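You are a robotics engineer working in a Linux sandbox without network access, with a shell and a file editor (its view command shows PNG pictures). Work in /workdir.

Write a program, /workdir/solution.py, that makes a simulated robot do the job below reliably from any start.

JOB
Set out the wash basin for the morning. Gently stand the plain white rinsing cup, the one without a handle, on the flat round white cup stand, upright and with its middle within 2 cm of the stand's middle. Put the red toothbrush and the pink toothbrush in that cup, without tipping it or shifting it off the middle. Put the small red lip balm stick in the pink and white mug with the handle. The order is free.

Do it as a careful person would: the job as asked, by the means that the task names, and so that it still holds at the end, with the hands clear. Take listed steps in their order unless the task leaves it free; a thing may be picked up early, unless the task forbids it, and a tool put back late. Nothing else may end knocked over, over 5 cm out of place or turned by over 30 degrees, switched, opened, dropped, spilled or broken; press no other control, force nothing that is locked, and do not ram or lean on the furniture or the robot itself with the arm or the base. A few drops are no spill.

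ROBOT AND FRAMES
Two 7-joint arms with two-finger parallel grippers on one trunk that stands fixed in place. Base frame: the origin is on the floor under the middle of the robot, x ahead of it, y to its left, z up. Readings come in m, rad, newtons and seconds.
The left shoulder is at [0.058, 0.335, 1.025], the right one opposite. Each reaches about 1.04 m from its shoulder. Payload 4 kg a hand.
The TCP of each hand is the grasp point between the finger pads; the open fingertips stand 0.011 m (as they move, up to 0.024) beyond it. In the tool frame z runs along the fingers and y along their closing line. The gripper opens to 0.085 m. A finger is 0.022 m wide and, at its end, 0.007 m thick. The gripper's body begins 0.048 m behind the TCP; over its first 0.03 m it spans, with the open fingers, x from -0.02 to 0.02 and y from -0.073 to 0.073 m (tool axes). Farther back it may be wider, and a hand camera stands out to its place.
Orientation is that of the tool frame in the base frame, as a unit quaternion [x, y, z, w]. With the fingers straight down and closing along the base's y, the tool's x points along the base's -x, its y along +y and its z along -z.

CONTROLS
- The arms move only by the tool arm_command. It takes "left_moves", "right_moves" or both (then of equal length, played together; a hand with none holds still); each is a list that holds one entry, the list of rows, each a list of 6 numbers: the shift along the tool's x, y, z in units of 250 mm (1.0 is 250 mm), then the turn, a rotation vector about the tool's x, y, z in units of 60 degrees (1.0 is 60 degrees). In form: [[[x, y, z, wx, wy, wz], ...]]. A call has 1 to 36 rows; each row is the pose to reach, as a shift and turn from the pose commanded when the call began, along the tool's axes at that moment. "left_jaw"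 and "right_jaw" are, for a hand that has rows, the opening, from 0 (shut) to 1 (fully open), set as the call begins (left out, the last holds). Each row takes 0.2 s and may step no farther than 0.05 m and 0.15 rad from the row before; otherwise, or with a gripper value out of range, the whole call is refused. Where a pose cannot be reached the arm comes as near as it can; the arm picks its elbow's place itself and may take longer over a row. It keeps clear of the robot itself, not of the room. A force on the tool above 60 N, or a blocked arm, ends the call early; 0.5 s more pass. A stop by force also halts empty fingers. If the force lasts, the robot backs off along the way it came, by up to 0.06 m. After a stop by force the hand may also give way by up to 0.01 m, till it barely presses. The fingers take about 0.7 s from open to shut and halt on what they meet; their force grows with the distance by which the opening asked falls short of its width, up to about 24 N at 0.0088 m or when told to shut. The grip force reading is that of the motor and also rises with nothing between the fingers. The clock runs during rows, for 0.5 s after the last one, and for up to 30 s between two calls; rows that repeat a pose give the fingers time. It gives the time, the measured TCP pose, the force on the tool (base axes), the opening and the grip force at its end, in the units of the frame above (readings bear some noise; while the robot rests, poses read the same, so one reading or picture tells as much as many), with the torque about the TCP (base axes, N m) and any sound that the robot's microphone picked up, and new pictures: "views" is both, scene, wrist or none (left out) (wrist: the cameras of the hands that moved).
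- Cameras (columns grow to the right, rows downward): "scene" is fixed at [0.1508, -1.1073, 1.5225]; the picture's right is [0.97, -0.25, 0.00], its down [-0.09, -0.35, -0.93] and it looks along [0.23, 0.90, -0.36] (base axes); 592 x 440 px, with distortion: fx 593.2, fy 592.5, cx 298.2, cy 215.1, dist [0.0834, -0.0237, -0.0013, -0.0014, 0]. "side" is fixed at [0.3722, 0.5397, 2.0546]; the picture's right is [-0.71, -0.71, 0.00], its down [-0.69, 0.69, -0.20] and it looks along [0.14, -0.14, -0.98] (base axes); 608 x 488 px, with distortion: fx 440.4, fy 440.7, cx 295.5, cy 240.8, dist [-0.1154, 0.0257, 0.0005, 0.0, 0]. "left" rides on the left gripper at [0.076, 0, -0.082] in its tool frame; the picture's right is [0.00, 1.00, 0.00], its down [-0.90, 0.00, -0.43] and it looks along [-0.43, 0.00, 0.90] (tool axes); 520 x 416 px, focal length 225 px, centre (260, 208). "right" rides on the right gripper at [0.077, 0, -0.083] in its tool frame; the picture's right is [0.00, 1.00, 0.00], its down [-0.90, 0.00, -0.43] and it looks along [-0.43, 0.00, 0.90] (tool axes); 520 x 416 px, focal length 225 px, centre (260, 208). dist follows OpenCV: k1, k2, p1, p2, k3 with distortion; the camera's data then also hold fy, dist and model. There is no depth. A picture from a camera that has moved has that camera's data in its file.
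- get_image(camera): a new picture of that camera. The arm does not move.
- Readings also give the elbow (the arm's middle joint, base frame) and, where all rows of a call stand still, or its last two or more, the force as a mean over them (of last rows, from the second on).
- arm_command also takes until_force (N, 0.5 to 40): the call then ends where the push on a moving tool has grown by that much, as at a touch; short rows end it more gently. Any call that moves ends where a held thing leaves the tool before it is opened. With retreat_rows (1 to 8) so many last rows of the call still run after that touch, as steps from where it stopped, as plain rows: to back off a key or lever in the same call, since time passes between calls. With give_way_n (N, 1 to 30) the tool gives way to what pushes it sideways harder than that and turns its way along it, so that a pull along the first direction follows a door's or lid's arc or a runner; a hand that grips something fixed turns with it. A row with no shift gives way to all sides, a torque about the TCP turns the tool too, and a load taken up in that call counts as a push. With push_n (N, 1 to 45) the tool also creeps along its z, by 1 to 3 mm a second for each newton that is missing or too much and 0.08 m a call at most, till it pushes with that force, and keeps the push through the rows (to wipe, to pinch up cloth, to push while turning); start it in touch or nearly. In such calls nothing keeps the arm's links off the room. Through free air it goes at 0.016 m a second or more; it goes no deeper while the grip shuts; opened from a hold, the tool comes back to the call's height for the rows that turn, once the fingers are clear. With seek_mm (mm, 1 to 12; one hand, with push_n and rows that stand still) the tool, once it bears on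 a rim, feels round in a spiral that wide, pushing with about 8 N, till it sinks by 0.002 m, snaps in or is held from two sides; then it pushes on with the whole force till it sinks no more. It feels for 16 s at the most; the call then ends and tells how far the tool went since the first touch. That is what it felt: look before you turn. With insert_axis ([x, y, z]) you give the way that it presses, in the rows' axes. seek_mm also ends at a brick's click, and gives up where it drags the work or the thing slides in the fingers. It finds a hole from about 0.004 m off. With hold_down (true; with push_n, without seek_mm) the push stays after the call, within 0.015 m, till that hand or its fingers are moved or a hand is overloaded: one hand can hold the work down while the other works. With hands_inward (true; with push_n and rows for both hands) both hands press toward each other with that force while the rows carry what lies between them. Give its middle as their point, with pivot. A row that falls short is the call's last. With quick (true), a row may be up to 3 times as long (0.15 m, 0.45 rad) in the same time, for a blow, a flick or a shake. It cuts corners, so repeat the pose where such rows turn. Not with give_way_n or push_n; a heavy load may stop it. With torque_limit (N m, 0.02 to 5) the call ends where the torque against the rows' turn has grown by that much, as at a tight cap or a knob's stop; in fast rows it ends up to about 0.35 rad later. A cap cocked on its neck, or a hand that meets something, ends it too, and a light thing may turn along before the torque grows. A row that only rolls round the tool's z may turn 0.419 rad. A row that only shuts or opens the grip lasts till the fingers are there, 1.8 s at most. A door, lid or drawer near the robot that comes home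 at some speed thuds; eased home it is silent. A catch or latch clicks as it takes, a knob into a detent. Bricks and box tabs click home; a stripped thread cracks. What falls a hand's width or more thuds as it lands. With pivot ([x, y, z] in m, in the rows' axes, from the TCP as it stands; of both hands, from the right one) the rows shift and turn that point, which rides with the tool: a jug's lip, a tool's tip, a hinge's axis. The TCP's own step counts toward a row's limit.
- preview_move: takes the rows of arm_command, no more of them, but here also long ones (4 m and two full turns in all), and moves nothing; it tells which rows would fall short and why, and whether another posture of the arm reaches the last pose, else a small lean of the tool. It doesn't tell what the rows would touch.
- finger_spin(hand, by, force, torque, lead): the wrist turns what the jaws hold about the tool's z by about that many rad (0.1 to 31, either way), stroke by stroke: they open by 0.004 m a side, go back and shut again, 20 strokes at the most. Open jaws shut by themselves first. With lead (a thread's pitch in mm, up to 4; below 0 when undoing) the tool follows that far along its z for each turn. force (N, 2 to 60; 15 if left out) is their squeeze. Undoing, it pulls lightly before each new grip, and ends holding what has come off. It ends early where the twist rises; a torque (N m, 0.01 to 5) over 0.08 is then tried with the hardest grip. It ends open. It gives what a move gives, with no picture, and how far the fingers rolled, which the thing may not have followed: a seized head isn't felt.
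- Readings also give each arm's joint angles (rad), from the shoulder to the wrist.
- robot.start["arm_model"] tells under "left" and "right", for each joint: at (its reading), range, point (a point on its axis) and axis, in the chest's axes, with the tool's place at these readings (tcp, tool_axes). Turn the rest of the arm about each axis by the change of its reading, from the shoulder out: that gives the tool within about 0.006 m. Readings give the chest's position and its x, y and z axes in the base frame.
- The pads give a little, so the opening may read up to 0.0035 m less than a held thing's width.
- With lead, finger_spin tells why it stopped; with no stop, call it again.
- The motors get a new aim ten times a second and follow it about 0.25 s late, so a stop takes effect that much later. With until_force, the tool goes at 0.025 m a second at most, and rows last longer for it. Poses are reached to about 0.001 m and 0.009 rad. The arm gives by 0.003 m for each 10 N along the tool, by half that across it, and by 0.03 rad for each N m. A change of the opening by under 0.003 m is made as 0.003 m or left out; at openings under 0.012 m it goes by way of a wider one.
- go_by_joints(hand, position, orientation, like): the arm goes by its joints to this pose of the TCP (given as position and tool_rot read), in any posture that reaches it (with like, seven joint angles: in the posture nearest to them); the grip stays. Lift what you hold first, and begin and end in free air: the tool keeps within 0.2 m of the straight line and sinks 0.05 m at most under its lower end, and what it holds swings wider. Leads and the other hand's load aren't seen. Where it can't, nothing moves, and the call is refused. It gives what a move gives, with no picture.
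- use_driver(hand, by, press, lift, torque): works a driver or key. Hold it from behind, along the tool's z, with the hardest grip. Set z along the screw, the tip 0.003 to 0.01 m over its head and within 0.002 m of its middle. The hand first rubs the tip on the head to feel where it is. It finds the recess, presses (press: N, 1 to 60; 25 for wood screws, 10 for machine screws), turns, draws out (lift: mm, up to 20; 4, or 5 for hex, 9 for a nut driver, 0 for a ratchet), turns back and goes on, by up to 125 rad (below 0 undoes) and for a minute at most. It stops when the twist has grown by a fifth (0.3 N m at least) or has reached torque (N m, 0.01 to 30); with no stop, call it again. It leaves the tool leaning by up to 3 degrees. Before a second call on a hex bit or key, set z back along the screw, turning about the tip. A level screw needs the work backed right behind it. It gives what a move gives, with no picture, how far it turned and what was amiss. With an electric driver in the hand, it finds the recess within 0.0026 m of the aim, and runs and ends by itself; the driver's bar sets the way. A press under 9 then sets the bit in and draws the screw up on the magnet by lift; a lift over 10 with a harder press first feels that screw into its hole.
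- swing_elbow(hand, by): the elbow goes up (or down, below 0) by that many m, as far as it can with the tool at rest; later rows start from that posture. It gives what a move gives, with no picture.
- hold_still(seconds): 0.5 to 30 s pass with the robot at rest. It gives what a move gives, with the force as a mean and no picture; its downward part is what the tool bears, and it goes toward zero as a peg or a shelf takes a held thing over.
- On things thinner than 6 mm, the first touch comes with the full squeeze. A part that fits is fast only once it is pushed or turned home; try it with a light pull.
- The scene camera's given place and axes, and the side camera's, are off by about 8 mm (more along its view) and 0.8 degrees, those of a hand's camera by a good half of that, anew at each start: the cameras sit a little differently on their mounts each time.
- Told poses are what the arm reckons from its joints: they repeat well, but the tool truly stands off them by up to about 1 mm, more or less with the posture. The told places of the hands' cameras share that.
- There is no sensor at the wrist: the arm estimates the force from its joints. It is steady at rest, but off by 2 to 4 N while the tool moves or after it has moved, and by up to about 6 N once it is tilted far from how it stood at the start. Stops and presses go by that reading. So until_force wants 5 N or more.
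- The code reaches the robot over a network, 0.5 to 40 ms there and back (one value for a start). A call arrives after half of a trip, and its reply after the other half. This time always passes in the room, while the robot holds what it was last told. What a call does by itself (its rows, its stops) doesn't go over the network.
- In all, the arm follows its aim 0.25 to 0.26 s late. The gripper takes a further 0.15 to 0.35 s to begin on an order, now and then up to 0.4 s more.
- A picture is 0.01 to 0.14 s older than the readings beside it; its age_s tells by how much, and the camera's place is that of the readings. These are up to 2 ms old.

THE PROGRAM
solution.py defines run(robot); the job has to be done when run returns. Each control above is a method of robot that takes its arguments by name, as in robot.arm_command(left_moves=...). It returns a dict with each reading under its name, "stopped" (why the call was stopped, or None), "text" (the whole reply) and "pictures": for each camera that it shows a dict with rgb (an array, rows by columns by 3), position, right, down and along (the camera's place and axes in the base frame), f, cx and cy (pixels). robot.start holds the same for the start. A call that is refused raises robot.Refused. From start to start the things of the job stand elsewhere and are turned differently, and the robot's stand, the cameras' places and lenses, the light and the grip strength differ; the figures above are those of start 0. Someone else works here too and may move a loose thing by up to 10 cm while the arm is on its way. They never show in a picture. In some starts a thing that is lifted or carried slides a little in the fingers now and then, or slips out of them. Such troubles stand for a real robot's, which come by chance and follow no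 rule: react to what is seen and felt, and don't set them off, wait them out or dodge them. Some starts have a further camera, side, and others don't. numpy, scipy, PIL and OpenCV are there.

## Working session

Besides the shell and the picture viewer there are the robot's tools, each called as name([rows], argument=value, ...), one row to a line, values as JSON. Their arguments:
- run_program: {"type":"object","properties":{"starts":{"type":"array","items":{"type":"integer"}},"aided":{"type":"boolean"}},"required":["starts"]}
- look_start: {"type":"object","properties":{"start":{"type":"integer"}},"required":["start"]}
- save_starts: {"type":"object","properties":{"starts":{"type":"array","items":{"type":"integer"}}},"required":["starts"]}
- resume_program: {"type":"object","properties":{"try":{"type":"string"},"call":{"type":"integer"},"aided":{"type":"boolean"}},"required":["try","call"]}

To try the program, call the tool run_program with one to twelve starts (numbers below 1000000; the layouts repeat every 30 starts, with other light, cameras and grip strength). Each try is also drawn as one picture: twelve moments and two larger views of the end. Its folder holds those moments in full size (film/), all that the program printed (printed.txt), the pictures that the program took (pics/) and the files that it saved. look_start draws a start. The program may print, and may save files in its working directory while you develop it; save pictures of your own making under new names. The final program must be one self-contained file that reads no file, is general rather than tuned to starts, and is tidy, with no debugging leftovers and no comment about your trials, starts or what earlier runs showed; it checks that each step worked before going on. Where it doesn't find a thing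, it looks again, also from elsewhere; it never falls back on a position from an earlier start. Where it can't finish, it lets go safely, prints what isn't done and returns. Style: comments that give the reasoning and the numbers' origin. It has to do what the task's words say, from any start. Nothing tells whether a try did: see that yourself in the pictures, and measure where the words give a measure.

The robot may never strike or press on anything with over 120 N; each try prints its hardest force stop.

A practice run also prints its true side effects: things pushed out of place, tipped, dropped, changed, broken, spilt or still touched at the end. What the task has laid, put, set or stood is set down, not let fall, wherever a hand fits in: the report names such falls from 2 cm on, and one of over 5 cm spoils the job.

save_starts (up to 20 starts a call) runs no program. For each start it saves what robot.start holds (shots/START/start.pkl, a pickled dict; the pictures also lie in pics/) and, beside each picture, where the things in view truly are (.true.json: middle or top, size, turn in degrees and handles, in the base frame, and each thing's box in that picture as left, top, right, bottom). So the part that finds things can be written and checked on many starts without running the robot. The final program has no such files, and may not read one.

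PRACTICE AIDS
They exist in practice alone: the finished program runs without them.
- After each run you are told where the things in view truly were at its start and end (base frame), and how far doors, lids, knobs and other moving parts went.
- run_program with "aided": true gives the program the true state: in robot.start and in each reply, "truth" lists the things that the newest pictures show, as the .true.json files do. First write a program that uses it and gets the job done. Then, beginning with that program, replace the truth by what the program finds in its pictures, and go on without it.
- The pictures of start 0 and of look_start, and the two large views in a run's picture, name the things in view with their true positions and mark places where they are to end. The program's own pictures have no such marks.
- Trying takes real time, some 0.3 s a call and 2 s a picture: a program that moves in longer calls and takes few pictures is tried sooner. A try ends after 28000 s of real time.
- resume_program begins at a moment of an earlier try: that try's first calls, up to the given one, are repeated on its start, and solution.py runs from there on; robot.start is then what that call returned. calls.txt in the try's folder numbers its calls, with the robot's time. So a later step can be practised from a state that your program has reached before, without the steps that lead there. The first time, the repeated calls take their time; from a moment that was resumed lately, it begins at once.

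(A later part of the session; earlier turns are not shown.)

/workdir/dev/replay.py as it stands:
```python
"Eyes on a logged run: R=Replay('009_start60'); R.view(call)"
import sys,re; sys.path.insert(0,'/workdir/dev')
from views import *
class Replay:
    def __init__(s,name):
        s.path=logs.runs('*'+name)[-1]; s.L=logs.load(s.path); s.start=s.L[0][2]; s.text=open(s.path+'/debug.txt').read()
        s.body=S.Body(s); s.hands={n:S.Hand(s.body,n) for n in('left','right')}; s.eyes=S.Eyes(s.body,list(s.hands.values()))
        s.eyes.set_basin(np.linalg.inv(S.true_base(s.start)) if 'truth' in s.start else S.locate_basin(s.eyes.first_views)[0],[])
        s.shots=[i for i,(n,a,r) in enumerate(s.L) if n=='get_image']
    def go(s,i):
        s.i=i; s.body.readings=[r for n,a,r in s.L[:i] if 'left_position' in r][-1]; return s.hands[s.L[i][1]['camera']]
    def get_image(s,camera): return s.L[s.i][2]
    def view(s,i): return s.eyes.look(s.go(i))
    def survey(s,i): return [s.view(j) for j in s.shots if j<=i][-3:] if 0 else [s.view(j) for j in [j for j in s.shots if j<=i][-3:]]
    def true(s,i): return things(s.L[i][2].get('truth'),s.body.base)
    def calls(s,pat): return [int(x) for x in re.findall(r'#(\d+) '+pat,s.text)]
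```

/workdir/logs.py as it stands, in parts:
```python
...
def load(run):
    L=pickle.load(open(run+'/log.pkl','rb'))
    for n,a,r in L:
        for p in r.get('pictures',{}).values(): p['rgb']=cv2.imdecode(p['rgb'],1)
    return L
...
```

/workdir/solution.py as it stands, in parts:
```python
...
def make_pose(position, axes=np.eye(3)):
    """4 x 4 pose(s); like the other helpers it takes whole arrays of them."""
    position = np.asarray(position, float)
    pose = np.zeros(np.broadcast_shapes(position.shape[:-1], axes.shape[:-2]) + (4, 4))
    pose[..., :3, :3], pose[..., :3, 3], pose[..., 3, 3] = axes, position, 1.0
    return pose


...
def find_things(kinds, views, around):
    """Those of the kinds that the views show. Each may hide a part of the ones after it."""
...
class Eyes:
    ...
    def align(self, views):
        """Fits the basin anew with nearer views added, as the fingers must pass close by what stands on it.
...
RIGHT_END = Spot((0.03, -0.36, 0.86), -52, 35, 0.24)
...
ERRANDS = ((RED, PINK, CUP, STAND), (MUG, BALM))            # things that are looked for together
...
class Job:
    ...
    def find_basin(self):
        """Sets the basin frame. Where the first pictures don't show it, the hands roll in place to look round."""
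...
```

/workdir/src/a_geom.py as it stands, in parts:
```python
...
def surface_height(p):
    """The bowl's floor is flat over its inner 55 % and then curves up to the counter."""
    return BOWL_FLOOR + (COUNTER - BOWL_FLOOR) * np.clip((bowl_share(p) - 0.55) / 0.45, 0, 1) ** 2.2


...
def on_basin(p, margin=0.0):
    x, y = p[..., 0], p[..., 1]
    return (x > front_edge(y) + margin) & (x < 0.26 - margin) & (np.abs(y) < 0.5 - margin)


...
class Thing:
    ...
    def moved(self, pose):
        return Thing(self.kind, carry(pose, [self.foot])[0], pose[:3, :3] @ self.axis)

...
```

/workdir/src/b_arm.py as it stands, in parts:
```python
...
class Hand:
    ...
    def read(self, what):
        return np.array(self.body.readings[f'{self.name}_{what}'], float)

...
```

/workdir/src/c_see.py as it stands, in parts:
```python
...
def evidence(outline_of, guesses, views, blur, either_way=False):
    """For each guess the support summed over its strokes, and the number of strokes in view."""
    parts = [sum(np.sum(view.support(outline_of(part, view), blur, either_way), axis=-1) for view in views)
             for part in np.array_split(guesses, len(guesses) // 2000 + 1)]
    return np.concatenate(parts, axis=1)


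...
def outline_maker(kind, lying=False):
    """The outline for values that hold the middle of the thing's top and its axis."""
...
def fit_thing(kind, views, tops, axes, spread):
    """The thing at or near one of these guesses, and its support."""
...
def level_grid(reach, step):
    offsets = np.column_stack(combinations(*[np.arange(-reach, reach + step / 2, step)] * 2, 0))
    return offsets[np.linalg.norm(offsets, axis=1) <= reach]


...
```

View /tmp/end_cups.png

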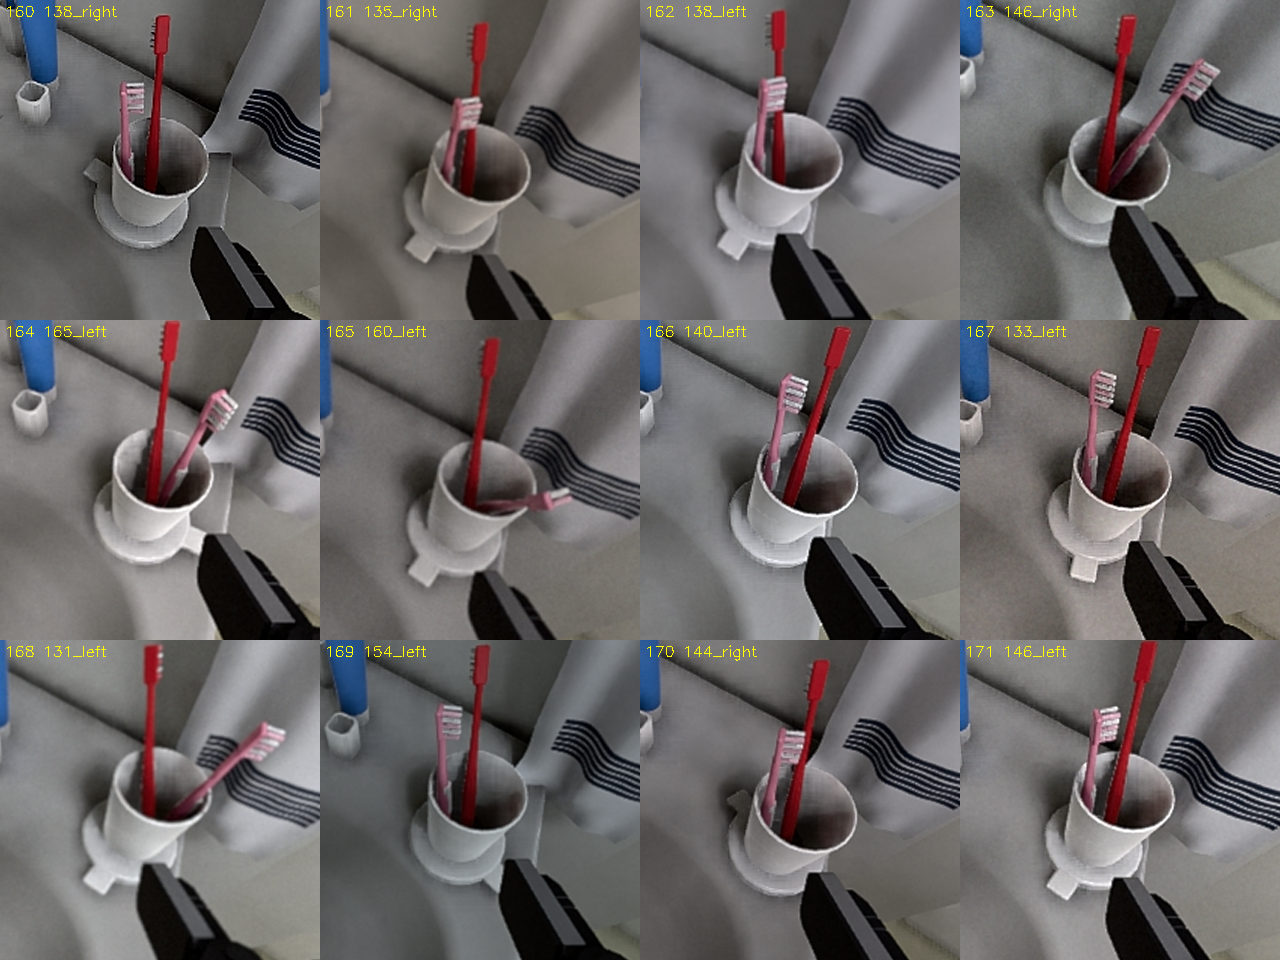

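View /tmp/end_mugs.png

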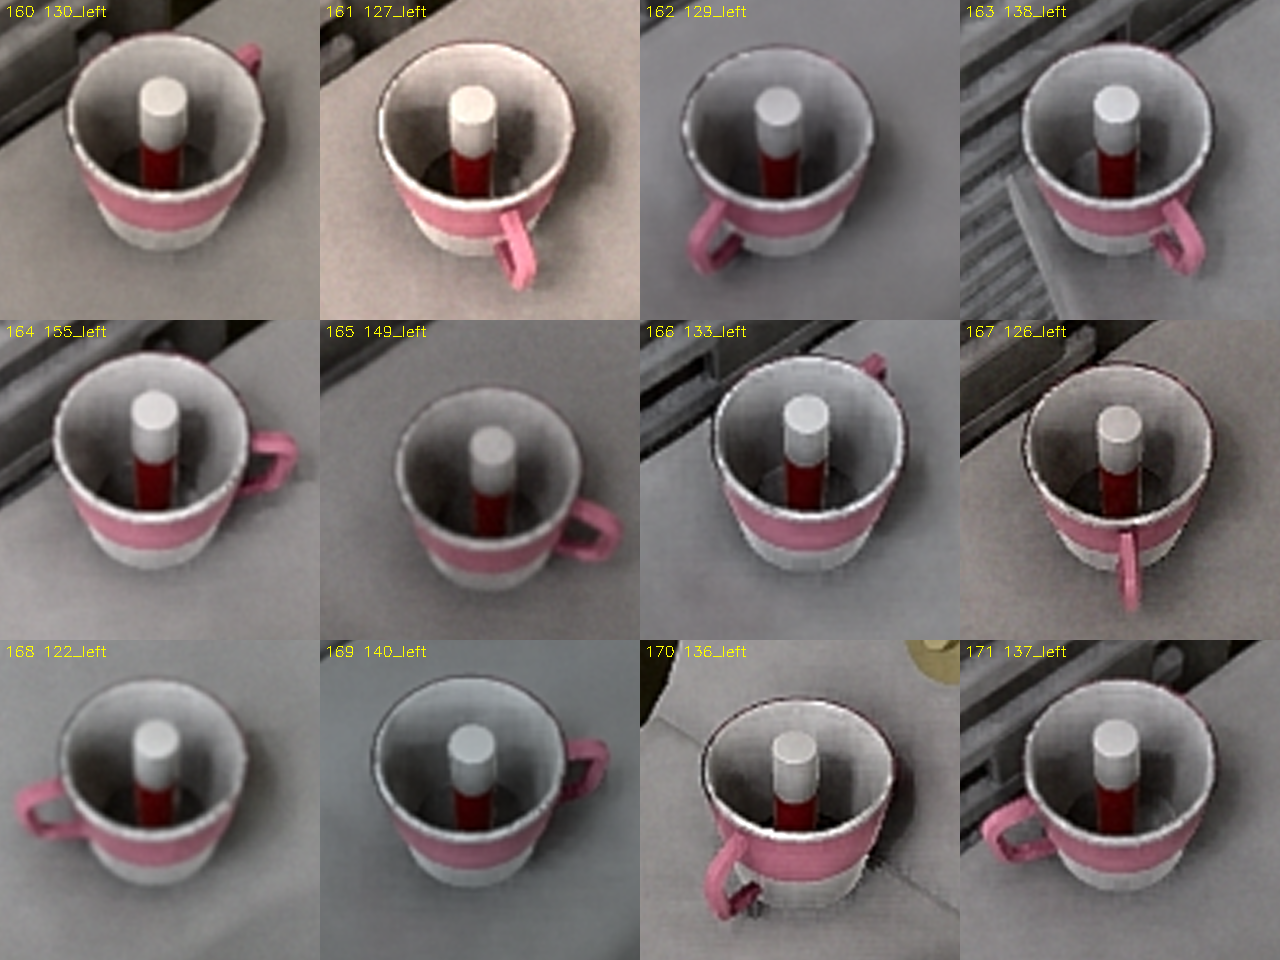

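```bash
cd /workdir && python3 - <<'EOF'
import glob, json, cv2, numpy as np
cup={163:(.745,-.555,.875),170:(.795,-.505,.875)}
rows=[]
for s,p in cup.items():
    fs=[f for f in sorted(glob.glob(f'runs/014_start{s}/pics/*_right.json'))][1:9]
    t=[]
    for f in fs:
        c=json.load(open(f)); d=np.array(p)-c['position']; z=d@np.array(c['along'])
        u=c['cx']+c['f']*(d@np.array(c['right']))/z; v=c['cy']+c['f']*(d@np.array(c['down']))/z
        im=cv2.imread(f[:-5]+'.png'); h=.15*c['f']/z; k=320/(2*h)
        o=cv2.warpAffine(im,np.array([[k,0,160-k*u],[0,k,160-k*v]]),(320,320),flags=cv2.INTER_CUBIC)
        cv2.drawMarker(o,(160,160),(0,255,0),cv2.MARKER_CROSS,14,1)
        cv2.putText(o,f'{s} '+f.split('/')[-1][:-5],(4,16),0,.5,(0,255,255),1); t.append(o)
    rows+= [np.hstack(t[:4]),np.hstack(t[4:])]
cv2.imwrite('/tmp/moved.png',np.vstack(rows))
EOF
head -c 1500 runs/014_start163/calls.txt; for s in $(seq 160 171); do echo $s $(ls runs/014_start$s/pics/*.png | grep -v 000_ | wc -l); done
```

```text
1 8.1 s arm_command
2 11.2 s go_by_joints
3 13.3 s go_by_joints
4 15.4 s go_by_joints
5 17.6 s go_by_joints
6 19.8 s go_by_joints
7 20.9 s arm_command
8 20.9 s get_image
9 23.6 s arm_command
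10 23.6 s get_image
11 25.5 s arm_command
12 25.5 s get_image
13 30.9 s arm_command
14 30.9 s get_image
15 32.2 s arm_command
16 34.4 s arm_command
17 34.4 s get_image
18 37.1 s arm_command
19 37.1 s get_image
20 39.0 s arm_command
21 39.0 s get_image
22 44.2 s arm_command
23 44.2 s get_image
24 45.8 s arm_command
25 45.8 s get_image
26 48.7 s arm_command
27 51.0 s arm_command
28 52.8 s arm_command
29 55.2 s arm_command
30 55.2 s get_image
31 56.4 s arm_command
32 58.9 s arm_command
33 61.2 s arm_command
34 64.5 s arm_command
35 66.1 s arm_command
36 66.1 s get_image
37 68.8 s arm_command
38 68.9 s get_image
39 70.8 s arm_command
40 70.8 s get_image
41 76.6 s arm_command
42 76.6 s get_image
43 78.2 s arm_command
44 78.3 s get_image
45 81.1 s arm_command
46 83.4 s arm_command
47 86.2 s arm_command
48 90.3 s arm_command
49 90.3 s get_image
50 95.2 s arm_command
51 97.7 s arm_command
52 99.6 s arm_command
53 102.9 s arm_command
54 104.4 s arm_command
55 106.9 s arm_command
56 106.9 s get_image
57 109.7 s arm_command
58 109.7 s get_image
59 111.6 s arm_command
60 111.7 s get_image
61 117.8 s arm_command
62 117.8 s get_image
63 119.5 s arm_command
64 119.5 s get_image
65 122.4 s arm_command
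66 124.5 s arm_command
67 127.2 s arm_command
68 132.3 s arm_command
69 132.3 s get_image
70 136.9 s arm160 33
161 33
162 33
163 37
164 33
165 33
166 33
167 33
168 33
169 33
170 37
171 33
```

View /tmp/moved.png

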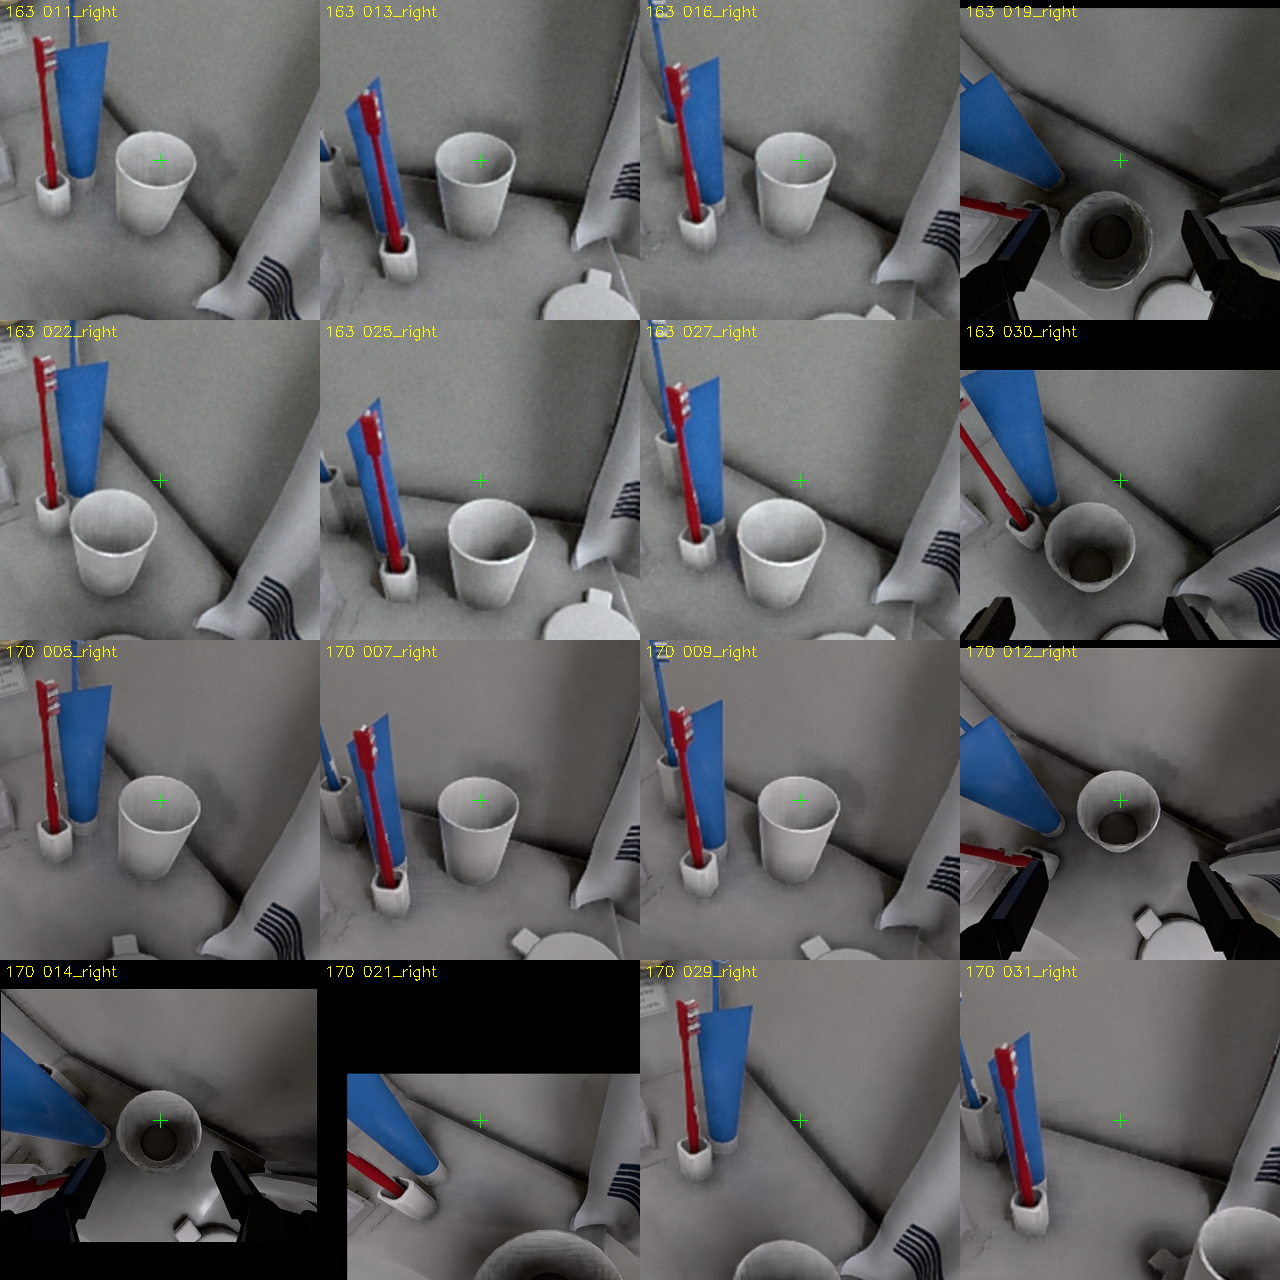

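```bash
cd /workdir && ls runs/014_start170/pics/*.png | xargs -n1 basename | tr '\n' ' '; echo; sed -n 1,50p runs/014_start170/calls.txt | tr '\n' ';'; python3 - <<'EOF'
import glob, json, cv2, numpy as np
p=(.663,-.407,.887)
fs=[f for f in sorted(glob.glob('runs/014_start170/pics/*_right.json'))][6:15]
t=[]
for f in fs:
    c=json.load(open(f)); d=np.array(p)-c['position']; z=d@np.array(c['along'])
    u=c['cx']+c['f']*(d@np.array(c['right']))/z; v=c['cy']+c['f']*(d@np.array(c['down']))/z
    o=cv2.imread(f[:-5]+'.png')
    cv2.drawMarker(o,(int(u),int(v)),(0,255,0),cv2.MARKER_CROSS,10,1)
    cv2.putText(o,f.split('/')[-1][:-5],(4,16),0,.5,(0,255,255),1); t.append(o)
cv2.imwrite('/tmp/s170.png',np.vstack([np.hstack(t[i:i+3]) for i in (0,3,6)]))
EOF
```

```text
000_left.png 000_right.png 000_scene.png 000_side.png 005_right.png 007_right.png 009_right.png 012_right.png 014_right.png 021_right.png 029_right.png 031_right.png 033_right.png 036_right.png 039_right.png 042_right.png 044_right.png 047_right.png 049_right.png 056_right.png 065_right.png 068_right.png 070_right.png 073_right.png 075_right.png 082_right.png 091_right.png 093_right.png 095_right.png 104_left.png 111_left.png 113_left.png 115_left.png 118_left.png 124_left.png 132_left.png 134_left.png 136_left.png 140_right.png 142_right.png 144_right.png 
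1 9.2 s arm_command;2 15.2 s arm_command;3 15.2 s get_image;4 17.4 s arm_command;5 17.5 s get_image;6 19.1 s arm_command;7 19.1 s get_image;8 24.1 s arm_command;9 24.1 s get_image;10 25.8 s arm_command;11 25.8 s get_image;12 28.7 s arm_command;13 31.0 s arm_command;14 32.8 s arm_command;15 37.6 s arm_command;16 37.6 s get_image;17 38.8 s arm_command;18 41.3 s arm_command;19 43.5 s arm_command;20 46.8 s arm_command;21 48.8 s arm_command;22 48.8 s get_image;23 51.0 s arm_command;24 51.1 s get_image;25 52.7 s arm_command;26 52.7 s get_image;27 57.1 s arm_command;28 57.2 s get_image;29 58.4 s arm_command;30 60.0 s arm_command;31 60.0 s get_image;32 62.2 s arm_command;33 62.3 s get_image;34 63.9 s arm_command;35 63.9 s get_image;36 69.1 s arm_command;37 69.1 s get_image;38 70.7 s arm_command;39 70.8 s get_image;40 73.6 s arm_command;41 76.1 s arm_command;42 78.8 s arm_command;43 82.9 s arm_command;44 82.9 s get_image;45 87.8 s arm_command;46 90.3 s arm_command;47 92.5 s arm_command;48 95.8 s arm_command;49 97.4 s arm_command;50 99.9 s arm_command;
```

View /tmp/s170.png

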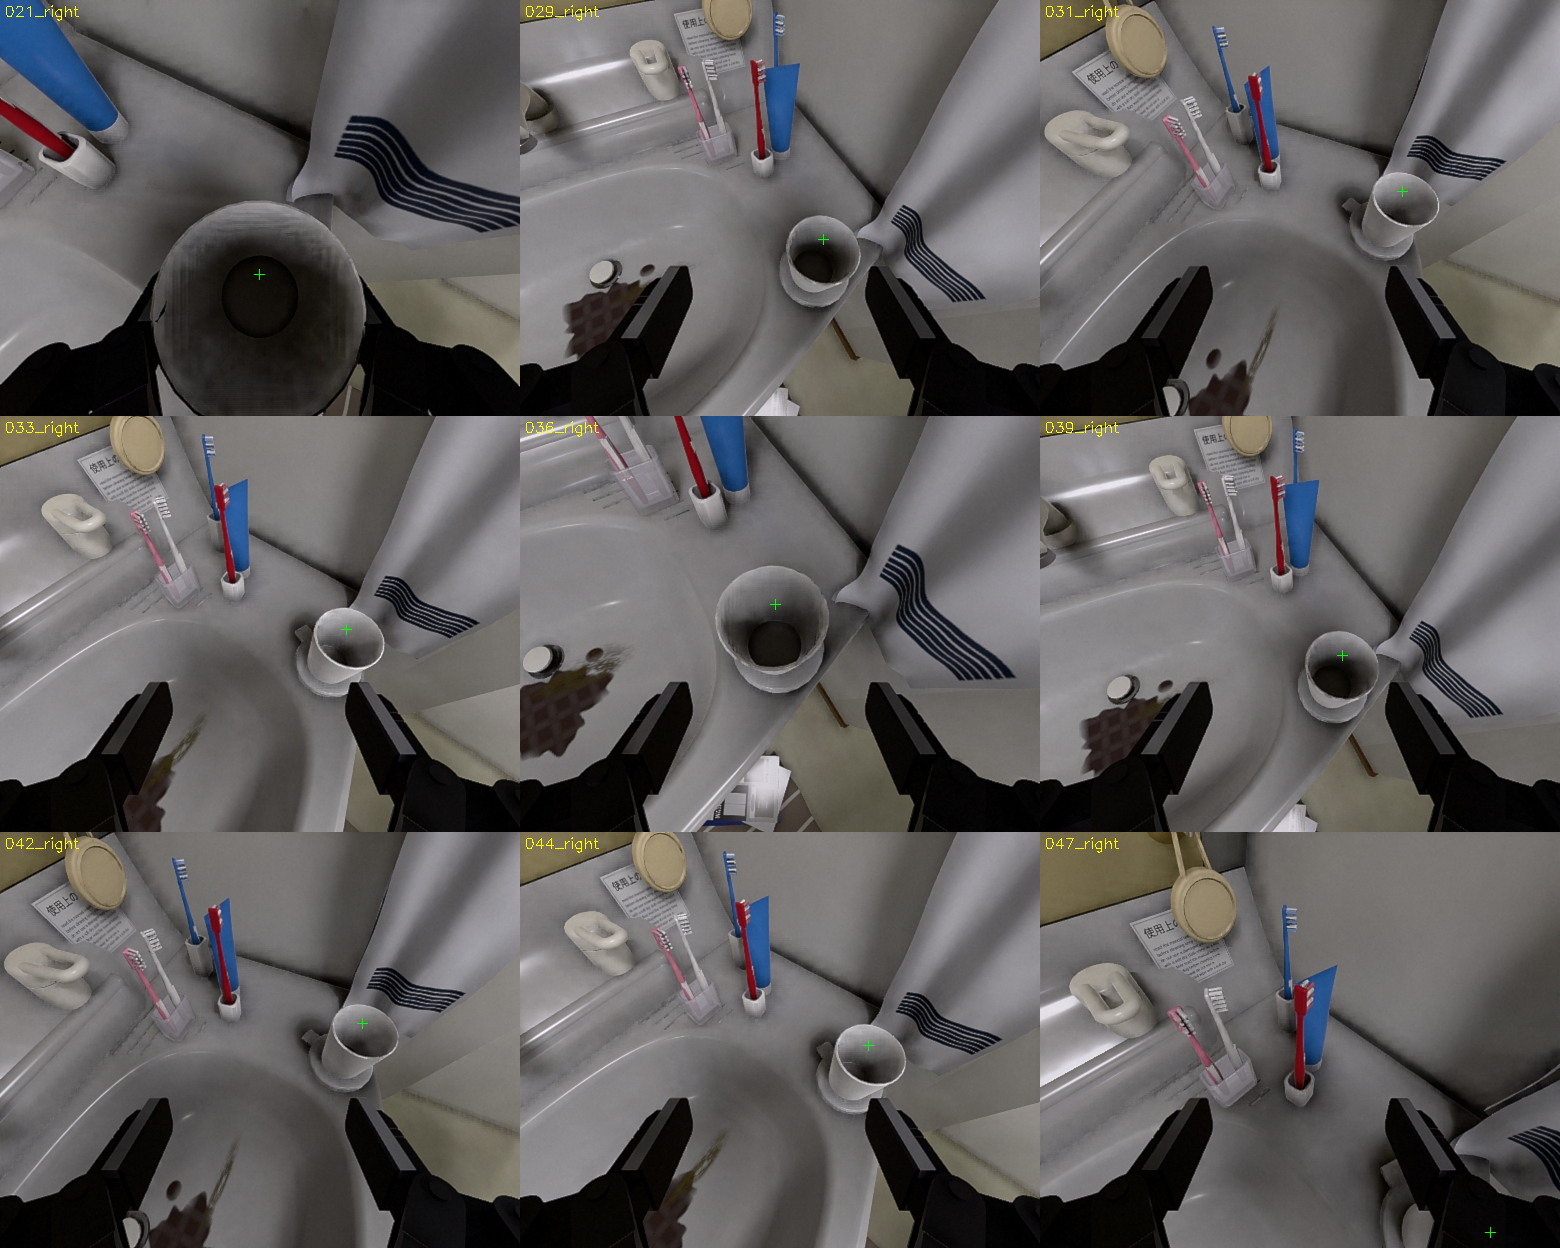

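```bash
cd /workdir && cat dev/t_rep.py; cat runs/014_start170/pics/029_right.json; ls shots | tr '\n' ' '; cat dev/rec.py
```

```text
"recomputes every three-view survey of logged runs: t_rep.py GLOB"
import sys,glob; sys.path.insert(0,'/workdir/dev')
from replay import *
sup={}
_s=S.search
def search(k,v,a):
    r=_s(k,v,a); sup[k]=r[1]; return r
S.search=search
for path in sorted(p for g in sys.argv[1:] for p in glob.glob('/workdir/runs/'+g)):
    name=path.split('/')[-1]; R=Replay(name); out=[]
    for kinds,pat,mid in ((S.ERRANDS[0],'cup stand',S.RIGHT_END.middle),(S.ERRANDS[1],'mug',S.LEFT_END.middle)):
        for i in sorted(set(int(x) for x in re.findall(r'found #(\d+) '+pat,R.text))):
            sup.clear(); F=S.find_things(kinds,R.survey(i),np.array(mid))
            out.append(''.join('%s%d'%(k.name[:2] if k is not S.STAND else 'st',10*sup.get(k,0))+('' if k in F else '!')+('*' if k in F and k in S.BRUSHES and S.CUP in F and F[S.CUP].holds(F[k]) else '') for k in kinds))
    print(name[-3:],*out,flush=True)
{"position": [0.6056, -0.3267, 1.1075], "right": [-0.4535, -0.8913, 0.0003], "down": [-0.7748, 0.394, -0.4945], "along": [0.4406, -0.2244, -0.8692], "f": 225.1, "cx": 260.0, "cy": 208.0, "age_s": 0.099}0 1 10 11 12 13 14 15 16 17 18 19 2 20 21 22 23 24 25 26 27 28 29 3 30 31 4 5 6 60 7 8 9 

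import pickle, time, traceback, sys
def true_things(reply):
    th=reply.get('truth'); return [] if th is None else th['things'] if isinstance(th,dict) else th
def true_base(start):
    r=[x for x in true_things(start) if x['name']=='toothbrush' and x['size'][2]>0.17][0]
    R=turn(np.radians(r['yaw']-10)*UP)
    t=np.array(list(r['centre'][:2])+[0])-R@np.array([0.0805,-0.3555,0])
    return np.linalg.inv(make_pose(t,R))
G={'raw':{},'job':None}
def mm(v): return '('+' '.join('%.1f'%(1000*x) for x in v)+')'
def take(reply):
    job=G['job']
    if job is None or not true_things(reply): return
    names={'rinsing cup':CUP,'cup stand':STAND,'lip balm stick':BALM,'gargling mug':MUG}
    short=[x for x in true_things(reply) if x['name']=='toothbrush' and max(x['size'])<0.17]
    for x in true_things(reply):
        k=names.get(x['name'],x['name'] if 'toothbrush stand' in x['name'] or 'tube' in x['name'] or 'soap' in x['name'] else None)
        if x['name']=='toothbrush':
            c=carry(job.body.base,[x['centre']])[0]
            if max(x['size'])>0.17: k='blue' if np.linalg.norm(c[:2]-(0.171,-0.43))<0.02 else RED
            elif len(short)==2: k=PINK if x is short[0] else 'white'
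            else: k='white' if np.linalg.norm(c[:2]-(carry(job.body.base,[G['raw']['white']['centre']])[0][:2] if 'white' in G['raw'] else (0.143,-0.315)))<0.014 else PINK
        if k:
            old=G['raw'].get(k)
            if old and (np.linalg.norm(np.subtract(x['centre'],old['centre']))>0.004 or isinstance(k,str) and abs(x['yaw']-old['yaw'])>5) and k is not G.get('busy'): print('  **',N(),'MOVED',getattr(k,'name',k),mm(np.subtract(x['centre'],old['centre'])),'yaw',x['yaw']-old['yaw'],'tilt',x['tilt'],'busy',G.get('busy') and G['busy'].name)
            G['raw'][k]=x
    if not any(h.load for h in job.hands): G['busy']=None
def off(t):
    x=G['raw'].get(t.kind)
    if not x: return ''
    c=np.array(x['centre'],float)
    if t.kind is STAND: c=c-0.0095*level(x['yaw']+180)
    if t.kind is MUG: c=c-0.0125*level(x['yaw'])
    return 'err %s true tilt %s'%(mm(t.middle-carry(G['job'].body.base,[c])[0]),x['tilt'])
class Recorder:
    def __init__(s,robot): s.r=robot; s.start=robot.start; s.Refused=robot.Refused; s.log=[('start',{},robot.start)]; G['rec']=s
    def __getattr__(s,name):
        def call(**a):
            r=getattr(s.r,name)(**a); s.log.append((name,a,r))
            if r.get('stopped'): print('   %s call'%('--' if 'changed by as much' in r['stopped'] else '!!'),len(s.log)-1,r['stopped'])
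            for k in r:
                if 'sound' in k or 'heard' in k: print('   !! call',len(s.log)-1,k,r[k])
            if name=='get_image': take(r)
            return r
        return call
def wrap(owner,name,after):
    f=owner[name] if isinstance(owner,dict) else getattr(owner,name)
    def g(*a,**k):
        r=f(*a,**k); after(r,*a); return r
    owner.__setitem__(name,g) if isinstance(owner,dict) else setattr(owner,name,g)
def N(): return '#%d'%(len(G['rec'].log)-1)
def show(t): return '%s %s t%.0f %s'%(t.kind.name,mm(t.middle),t.tilt,off(t))
def hp(p): return 'heading %.0f pitch %.0f'%(heading_of(p[:3,2]),np.degrees(np.arcsin(-p[2,2])))
def peek(hand,what):
    G['busy']=hand.load.kind
    if true_things(G['rec'].start):
        G['rec'].get_image(camera=hand.name); print('   ',N(),what,show(hand.load.moved(hand.pose)),'w',hand.opening)
wrap(globals(),'search',lambda r,k,*a:print('    search %s s%.2f'%(k.name,r[1]),show(r[0]) if r[0] else ''))
wrap(globals(),'rim_support',lambda r,t,v:print('    rim',N(),t.kind.name,'%.2f'%r))
wrap(globals(),'red_within',lambda r,*a:print('    red within',r))
wrap(globals(),'locate_basin',lambda r,*a:print('  basin s%.2f'%r[1]))
wrap(globals(),'find_things',lambda r,*a:[print('  found',N(),show(t)) for t in r.values()])
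_fa=find_again
def find_again(t,v):
    r=_fa(t,v)
    if len(v)==1: print('  again',N(),'s%.2f'%r[1],'shift',mm(r[0].foot-t.foot),show(r[0]))
    return r
wrap(Job,'__init__',lambda r,job,*a:G.update(job=job))
wrap(Eyes,'align',lambda r,e,*a:true_things(G['rec'].start) and print('  map off',[mm((carry(e.body.base@np.linalg.inv(true_base(G['rec'].start)),[p])[0]-p)[:2]) for p in ((0.08,-0.36,0.85),(0.08,0.4,0.85))]))
wrap(Job,'plan_grasp',lambda r,job,h,t:print('  grasp',t.kind.name,h.name,hp(r[0]),'opening',r[1],'gap %.4f'%least_gap(way_in(r[0][None]),hand_balls(r[1]),job.shapes(t.kind))[0]))
wrap(Job,'plan_place',lambda r,job,h:print('  place',hp(r[1]),'lean to %.0f'%heading_of(r[1][:3,:3]@h.load.axis),'gap %.4f'%least_gap(way_in(r[1][None]),hand_balls(release_opening(h)),job.shapes(h.load.kind))[0]))
wrap(Job,'pick',lambda r,job,h,k:peek(h,'gripped'))
wrap(globals(),'as_it_hangs',lambda r,b,v:print('    hangs',N(),mm(r.foot-b.foot)))
wrap(Eyes,'look_through',lambda r,e,h:true_things(G['rec'].start) and print('   ',N(),'over',show(h.load.moved(h.pose)),'w',h.opening))
wrap(Job,'lower',lambda r,job,h,f:(print('    lowered to',mm((h.pose-f)[:3,3]),h.read('force')),peek(h,'down')))
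wrap(Hand,'travel',lambda r,h,*a:r and print('   !! travel',N(),r))
_run=run
def run(robot):
    rec=Recorder(robot); t=time.time(); c=time.process_time()
    so=sys.stdout; sys.stdout=open('debug.txt','w',buffering=1)
    try: _run(rec)
    except Exception: traceback.print_exc(file=sys.stdout); print('CRASH')
    finally:
        sys.stdout=so; print(''.join(l[:130].strip()+'\n' for l in open('debug.txt') if not l.startswith(' ') or '!!' in l or '**' in l)[-900:],end='')
        out=[]
        for n,a,r in rec.log:
            r=dict(r); r['pictures']={k:{**p,'rgb':cv2.imencode('.png',p['rgb'])[1]} for k,p in r.get('pictures',{}).items()}; out.append((n,a,r))
        pickle.dump(out,open('log.pkl','wb')); print('real s',round(time.time()-t),'cpu s',round(time.process_time()-c))
```

save_starts(starts=[160,161,162,163,164,165,166,167,168,169,170,171])

```text
shots/160: start.pkl, pics/000_scene.true.json, pics/000_right.true.json, pics/000_left.true.json, pics/000_side.true.json
shots/161: start.pkl, pics/000_scene.true.json, pics/000_right.true.json, pics/000_left.true.json, pics/000_side.true.json
shots/162: start.pkl, pics/000_scene.true.json, pics/000_right.true.json, pics/000_left.true.json, pics/000_side.true.json
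shots/163: start.pkl, pics/000_scene.true.json, pics/000_right.true.json, pics/000_left.true.json, pics/000_side.true.json
shots/164: start.pkl, pics/000_scene.true.json, pics/000_right.true.json, pics/000_left.true.json, pics/000_side.true.json
shots/165: start.pkl, pics/000_scene.true.json, pics/000_right.true.json, pics/000_left.true.json, pics/000_side.true.json
shots/166: start.pkl, pics/000_scene.true.json, pics/000_right.true.json, pics/000_left.true.json, pics/000_side.true.json
shots/167: start.pkl, pics/000_scene.true.json, pics/000_right.true.json, pics/000_left.true.json, pics/000_side.true.json
shots/168: start.pkl, pics/000_scene.true.json, pics/000_right.true.json, pics/000_left.true.json, pics/000_side.true.json
shots/169: start.pkl, pics/000_scene.true.json, pics/000_right.true.json, pics/000_left.true.json, pics/000_side.true.json
shots/170: start.pkl, pics/000_scene.true.json, pics/000_right.true.json, pics/000_left.true.json, pics/000_side.true.json
shots/171: start.pkl, pics/000_scene.true.json, pics/000_right.true.json, pics/000_left.true.json, pics/000_side.true.json
```

```bash
cd /workdir && cat > dev/picrep.py <<'EOF'
"replay from a run's pictures alone (needs shots/START)"
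import sys,glob,json,pickle,importlib.util,os
import numpy as np, cv2
spec=importlib.util.spec_from_file_location('S',os.environ.get('SOL','/workdir/solution.py')); S=importlib.util.module_from_spec(spec); sys.modules['S']=S; spec.loader.exec_module(S)
from scipy.spatial.transform import Rotation
mm=lambda v:'('+' '.join('%.1f'%(1000*x) for x in v)+')'
class Rob:
    Refused=RuntimeError
    def __init__(s,st): s.start=st
class PicRep:
    def __init__(s,name):
        s.dir='/workdir/runs/'+name; s.n=int(name.split('start')[1])
        st=pickle.load(open(f'/workdir/shots/{s.n}/start.pkl','rb'))
        for h in('left','right'): st['pictures'][h]=s.pic(f'{s.dir}/pics/000_{h}.png')
        s.job=S.Job(Rob(st)); s.job.find_basin()
        s.files=[f for f in sorted(glob.glob(s.dir+'/pics/*.png')) if '/000_' not in f]
        v=[s.view(i) for i in range(3)]; s.job.eyes.align(v)
    def pic(s,f):
        p=json.load(open(f[:-4]+'.json')); p['rgb']=cv2.imread(f)[...,::-1].copy(); return p
    def view(s,i):
        f=s.files[i]; p=s.pic(f); h=s.job.hands['right' in f.split('/')[-1]]
        ax=Rotation.from_matrix(np.array([p[n] for n in('right','down','along')]).T).as_matrix()
        tool=S.make_pose(p['position'],ax)@np.linalg.inv(S.TOLD_MOUNT)
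        r=dict(s.job.body.robot.start); r[h.name+'_position']=tool[:3,3]; r[h.name+'_tool_rot']=Rotation.from_matrix(tool[:3,:3]).as_quat()
        s.job.body.readings=r
        return s.job.eyes.view(h,p)
    def survey(s,i): return [s.view(j) for j in range(i,i+3)]
EOF
cat > /tmp/t170.py <<'EOF'
import sys; sys.path.insert(0,'/workdir/dev')
from picrep import *
R=PicRep('014_start170')
_s=S.search
def search(k,v,a):
    r=_s(k,v,a); print('   search',k.name,'s%.2f'%r[1],mm(r[0].foot),mm(r[0].top),'tilt %.1f'%r[0].tilt); return r
S.search=search
for i in (0,6,10,16,22,len(R.files)-3):
    print(R.files[i][-13:])
    F=S.find_things(S.ERRANDS[0],R.survey(i),np.array(S.RIGHT_END.middle))
    for k in (S.CUP,S.STAND):
        if k in F: print(' ',k.name,mm(F[k].foot),mm(F[k].top),'tilt %.1f'%F[k].tilt)
EOF
python3 /tmp/t170.py
```

```text
005_right.png
   search red toothbrush s0.88 (79.9 -351.5 797.1) (79.8 -354.0 972.1) tilt 0.8
   search pink toothbrush s0.74 (147.6 -285.7 799.2) (142.9 -285.9 954.1) tilt 1.7
   search rinsing cup s0.79 (25.0 -436.6 790.5) (23.3 -435.0 875.5) tilt 1.6
   search cup stand s0.81 (-109.6 -339.8 788.3) (-110.4 -339.2 800.3) tilt 4.8
  rinsing cup (23.3 -435.2 790.0) (23.3 -435.2 875.0) tilt 0.0
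  cup stand (-109.9 -338.8 790.0) (-109.9 -338.8 802.0) tilt 0.0
029_right.png
   search red toothbrush s0.88 (79.4 -350.1 797.2) (79.7 -354.2 972.1) tilt 1.3
   search pink toothbrush s0.73 (146.5 -285.5 799.1) (143.2 -285.5 954.1) tilt 1.2
   search rinsing cup s0.70 (-109.7 -338.6 802.7) (-109.5 -336.0 887.7) tilt 1.8
   search cup stand s0.41 (-36.5 -441.9 782.4) (-37.8 -441.8 794.3) tilt 5.9
  rinsing cup (-107.6 -344.2 790.0) (-107.6 -344.2 875.0) tilt 0.0
  cup stand (-37.2 -435.6 790.0) (-37.2 -435.6 802.0) tilt 0.0
039_right.png
   search red toothbrush s0.87 (80.2 -351.9 797.0) (79.5 -353.6 972.0) tilt 0.6
   search pink toothbrush s0.76 (148.1 -285.5 799.3) (143.1 -285.8 954.2) tilt 1.8
   search rinsing cup s0.71 (-109.0 -339.5 802.1) (-109.5 -336.3 887.1) tilt 2.1
   search cup stand s0.66 (-109.1 -339.7 789.5) (-109.7 -338.7 801.4) tilt 5.7
  rinsing cup (-109.4 -336.3 802.0) (-109.4 -336.3 887.0) tilt 0.0
  cup stand (-109.7 -337.9 790.0) (-109.7 -337.9 802.0) tilt 0.0
065_right.png
   search red toothbrush s0.89 (-120.7 -322.2 808.2) (-65.2 -394.3 957.7) tilt 31.3
   search pink toothbrush s0.74 (147.3 -285.4 798.3) (144.2 -286.1 953.3) tilt 1.2
   search rinsing cup s0.67 (-109.3 -340.7 801.5) (-108.8 -337.2 886.5) tilt 2.4
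   search cup stand s0.63 (-109.6 -340.6 788.3) (-110.7 -338.9 800.1) tilt 10.1
  rinsing cup (-108.7 -336.8 802.0) (-108.7 -336.8 887.0) tilt 0.0
  cup stand (-110.5 -337.8 790.0) (-110.5 -337.8 802.0) tilt 0.0
091_right.png
   search red toothbrush s0.76 (-121.0 -321.7 808.7) (-65.5 -393.4 958.4) tilt 31.2
   search pink toothbrush s0.79 (-94.7 -329.5 809.2) (-75.8 -320.7 962.8) tilt 7.7
   search rinsing cup s0.68 (-108.2 -338.7 802.4) (-109.1 -337.1 887.4) tilt 1.2
   search cup stand s0.63 (-109.0 -340.4 791.4) (-110.6 -338.3 803.2) tilt 12.4
  rinsing cup (-109.3 -337.3 802.0) (-109.3 -337.3 887.0) tilt 0.0
  cup stand (-110.4 -338.0 790.0) (-110.4 -338.0 802.0) tilt 0.0
140_right.png
   search red toothbrush s0.77 (-120.9 -322.2 808.3) (-65.2 -393.9 957.9) tilt 31.3
   search pink toothbrush s0.80 (-94.9 -329.5 808.6) (-75.3 -321.3 962.1) tilt 7.9
   search rinsing cup s0.65 (-107.7 -339.2 802.3) (-109.3 -337.2 887.3) tilt 1.7
   search cup stand s0.66 (-109.2 -340.5 791.3) (-110.6 -338.6 803.1) tilt 11.4
  rinsing cup (-109.2 -337.3 802.0) (-109.2 -337.3 887.0) tilt 0.0
  cup stand (-110.3 -338.0 790.0) (-110.3 -338.0 802.0) tilt 0.0
```

```bash
cd /workdir && ls runs | sed 's/_start.*//' | sort | uniq -c | tr '\n' ' '; ls runs/013_start150; python3 - <<'EOF'
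import re
p='/workdir/dev/picrep.py'; s=open(p).read()
s=s.replace("""        st=pickle.load(open(f'/workdir/shots/{s.n}/start.pkl','rb'))
""","""        st=dict(pickle.load(open(s.dir+'/log.pkl','rb'))[0][2]) if os.path.exists(s.dir+'/log.pkl') else pickle.load(open(f'/workdir/shots/{s.n}/start.pkl','rb'))
""")
s+='''    def surveys(s,spot):
        "first indices of the three-view surveys of a spot"
        ok=[]
        for i,f in enumerate(s.files):
            p=json.load(open(f[:-4]+'.json'))
            ax=Rotation.from_matrix(np.array([p[n] for n in('right','down','along')]).T).as_matrix()
            t=s.job.body.base@S.make_pose(p['position'],ax)@np.linalg.inv(S.TOLD_MOUNT)
            d=np.array(spot.middle)-t[:3,3]; a=d@t[:3,2]
            ok.append(np.linalg.norm(d-a*t[:3,2])<0.02 and a>0.18)
        out=[];i=0
        while i<len(ok)-2:
            if all(ok[i:i+3]): out.append(i); i+=3
            else: i+=1
        return out
'''
open(p,'w').write(s)
EOF
cat > dev/t_phantom.py <<'EOF'
"best fit at the true place against the best one elsewhere (mean support/summed support), for the round things"
import sys; sys.path.insert(0,'/workdir/dev')
from picrep import *
def fit(kind,views,tops):
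    t,s=S.fit_thing(kind,views,tops,np.tile(S.UP,(len(tops),1)),S.LOOSE)
    su,seen=S.evidence(S.outline_maker(kind),np.r_[t.top,t.axis][None],views,0.8)
    return t,s,su[0]
def grid(kind,around):
    tops=around+S.level_grid(0.3,0.004); tops=tops[S.on_basin(tops)]
    tops[:,2]=S.surface_height(tops)+kind.length+0.006*(kind is S.CUP); return tops
_s=S.search; seen={}
def search(k,v,a):
    r=_s(k,v,a); seen[k]=(v,r); return r
S.search=search
for name in sys.argv[1:]:
    R=PicRep(name); out={S.STAND:[],S.CUP:[],S.MUG:[]}; true={}
    for spot,kinds in((S.RIGHT_END,S.ERRANDS[0]),(S.LEFT_END,S.ERRANDS[1])):
        a=np.array(spot.middle)
        for i in R.surveys(spot):
            F=S.find_things(kinds,R.survey(i),a)
            for k in out:
                if k not in kinds: continue
                if k is S.CUP or k not in true: true[k]=F[k].top
                tops=grid(k,a); d=np.linalg.norm((tops-true[k])[:,:2],axis=1)
                t=fit(k,seen[k][0],tops[d<0.02]); p=fit(k,seen[k][0],tops[d>0.04])
                out[k].append('%d/%d:%d/%d%s'%(100*t[1],t[2],100*p[1],p[2],'!!' if k not in F or np.linalg.norm(F[k].top-true[k])>0.008 else ''))
    print(name[-3:],' | '.join(k.name[-5:]+' '+' '.join(v) for k,v in out.items()),flush=True)
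EOF
(python3 dev/t_phantom.py $(ls runs | grep ^013) > /tmp/p1.txt 2>&1 & python3 dev/t_phantom.py $(ls runs | grep ^014) > /tmp/p2.txt 2>&1; wait); cat /tmp/p1.txt /tmp/p2.txt
```

```text
      1 003       1 004       1 005       1 006       4 007       8 008       8 009      12 010       6 011       8 012      10 013      12 014 calls.txt
debug.txt
film
film.png
log.pkl
pics
printed.txt
solution.py
150 stand 78/84:46/45 62/43:26/28 54/37:25/27 56/39:22/24 57/39:24/26 | g cup 73/116:2/3 74/118:-1/-1 73/95:-2/-4 60/58:-1/-3 66/61:-3/-5 | mug 78/127:0/0
151 stand 80/86:50/40 61/42:20/22 69/47:22/24 62/43:20/21 60/41:19/20 | g cup 75/122:7/11 74/116:-2/-3 73/98:-2/-3 67/58:-2/-3 63/56:-3/-5 | mug 66/108:6/9
152 stand 84/90:41/34 65/42:42/36 64/42:43/32 65/42:42/31 66/44:42/31 | g cup 77/126:13/21 70/113:-2/-3 58/79:0/0 68/66:-1/-2 68/65:-1/-1 | mug 82/130:2/3
153 stand 82/89:30/26 76/50:41/36 68/45:46/30 70/46:46/34 70/46:48/33 | g cup 66/107:12/20 64/104:3/6 55/78:-1/-2 49/52:0/0 55/58:-2/-3 | mug 73/119:3/5
154 stand 80/80:51/39 79/80:41/41 56/34:24/26 59/37:24/26 59/37:29/31 58/36:27/29 | g cup 74/120:6/9 75/118:6/9 73/108:-2/-3 70/84:-2/-4 67/76:-2/-4 64/70:-6/-8 | mug 79/128:2/3
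155 stand 83/87:33/28 83/87:40/22 71/43:37/36 69/43:31/28 70/42:38/31 69/42:24/25 | g cup 68/110:9/15 60/97:6/11 62/99:-6/-10 54/74:-2/-3 52/62:-4/-7 49/57:-2/-4 | mug 75/119:3/5
156 stand 80/84:41/26 58/38:21/22 53/35:21/23 55/37:18/18 59/39:23/25 | g cup 77/125:1/3 76/117:-7/-11 71/87:0/0 69/77:-2/-3 67/76:-3/-5 | mug 77/125:-1/-2
157 stand 81/85:37/30 55/37:26/28 56/37:24/25 54/36:24/26 57/38:25/27 | g cup 79/129:9/15 77/118:-1/-2 72/92:-3/-5 72/85:-3/-5 71/83:-1/-1 | mug 79/128:0/1
158 stand 80/86:40/33 54/36:25/27 59/40:27/29 56/37:20/22 53/36:21/22 | g cup 74/119:9/15 75/117:0/-1 71/91:-1/-2 63/62:0/0 62/57:-2/-4 | mug 80/130:0/0 84/136:-4/-7
159 stand 79/84:48/38 82/87:54/35 54/36:25/27 57/38:22/24 59/39:16/16 55/36:19/19 | g cup 77/125:5/8 76/124:6/11 75/118:-5/-9 75/94:-3/-5 76/87:-9/-12 74/84:-1/-2 | mug 81/129:-4/-6
160 stand 82/84:40/35 72/48:29/32 68/45:38/26 71/47:54/27 69/44:51/26 | g cup 79/128:13/21 76/118:-1/-2 74/96:0/0 60/52:0/0 64/54:-1/-2 | mug 77/126:-1/-1
161 stand 79/83:35/29 54/36:32/35 53/35:30/32 54/35:30/31 51/34:28/29 | g cup 68/110:12/20 77/120:-4/-6 69/89:-1/-1 62/61:0/0 62/58:-1/-2 | mug 78/127:0/0
162 stand 80/79:53/42 60/36:24/26 58/35:22/23 62/37:23/22 58/35:23/23 | g cup 73/118:5/8 75/108:-5/-9 72/87:1/2 63/54:-3/-5 59/52:-6/-9 | mug 75/121:4/7
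163 stand 76/75:39/32 75/75:50/35 69/40:35/34 76/45:31/26 72/42:24/24 72/43:22/22 | g cup 74/120:5/8 79/128:2/3 69/104:-2/-4 59/71:2/3 60/67:0/0 51/57:-3/-5 | mug 83/113:3/4
164 stand 83/90:42/36 68/46:40/31 72/48:46/29 68/46:23/22 71/48:42/25 | g cup 71/115:6/10 69/111:1/1 67/92:-1/-1 68/80:-3/-6 64/75:-1/-3 | mug 73/119:-5/-8
165 stand 78/84:43/27 58/39:26/28 60/41:20/22 60/40:24/26 58/38:24/26 | g cup 70/113:7/12 74/115:-3/-6 73/92:-4/-7 72/73:-6/-10 63/67:-6/-9 | mug 73/119:6/10
166 stand 78/80:35/31 75/47:41/36 73/45:23/25 77/47:21/22 77/47:25/26 | g cup 79/128:8/12 73/113:-4/-6 71/89:-6/-10 69/58:-2/-4 63/54:-2/-3 | mug 81/131:0/0
167 stand 85/88:42/35 69/43:27/26 69/44:22/23 72/45:26/24 65/42:26/26 | g cup 80/131:9/14 77/114:-3/-5 76/90:-3/-6 73/59:0/0 70/58:-2/-4 | mug 80/130:0/0
168 stand 78/77:47/37 56/35:28/29 60/37:23/25 52/32:23/25 58/37:25/25 | g cup 64/104:6/10 72/104:-2/-4 66/82:-6/-9 63/63:-5/-7 59/59:0/-1 | mug 75/121:1/1
169 stand 84/91:34/29 71/46:43/35 70/45:28/27 77/50:48/25 76/50:49/27 | g cup 74/119:13/20 70/111:0/-1 67/88:-1/-1 58/55:-1/-2 58/55:0/-1 | mug 78/127:-3/-4
170 stand 82/82:42/35 60/35:40/37!! 65/37:39/36 62/37:31/25 63/38:25/25 65/39:24/24 | g cup 78/127:-1/-3 70/107:1/2 70/107:-3/-4 67/85:0/0 67/62:-1/-2 65/59:0/0 | mug 66/107:-5/-8
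171 stand 78/82:59/39 54/34:24/26 54/34:25/27 54/34:26/27 59/37:26/27 | g cup 79/128:-4/-6 77/116:-4/-6 76/92:-5/-8 72/65:-6/-9 70/63:-3/-4 | mug 80/131:-2/-3
```

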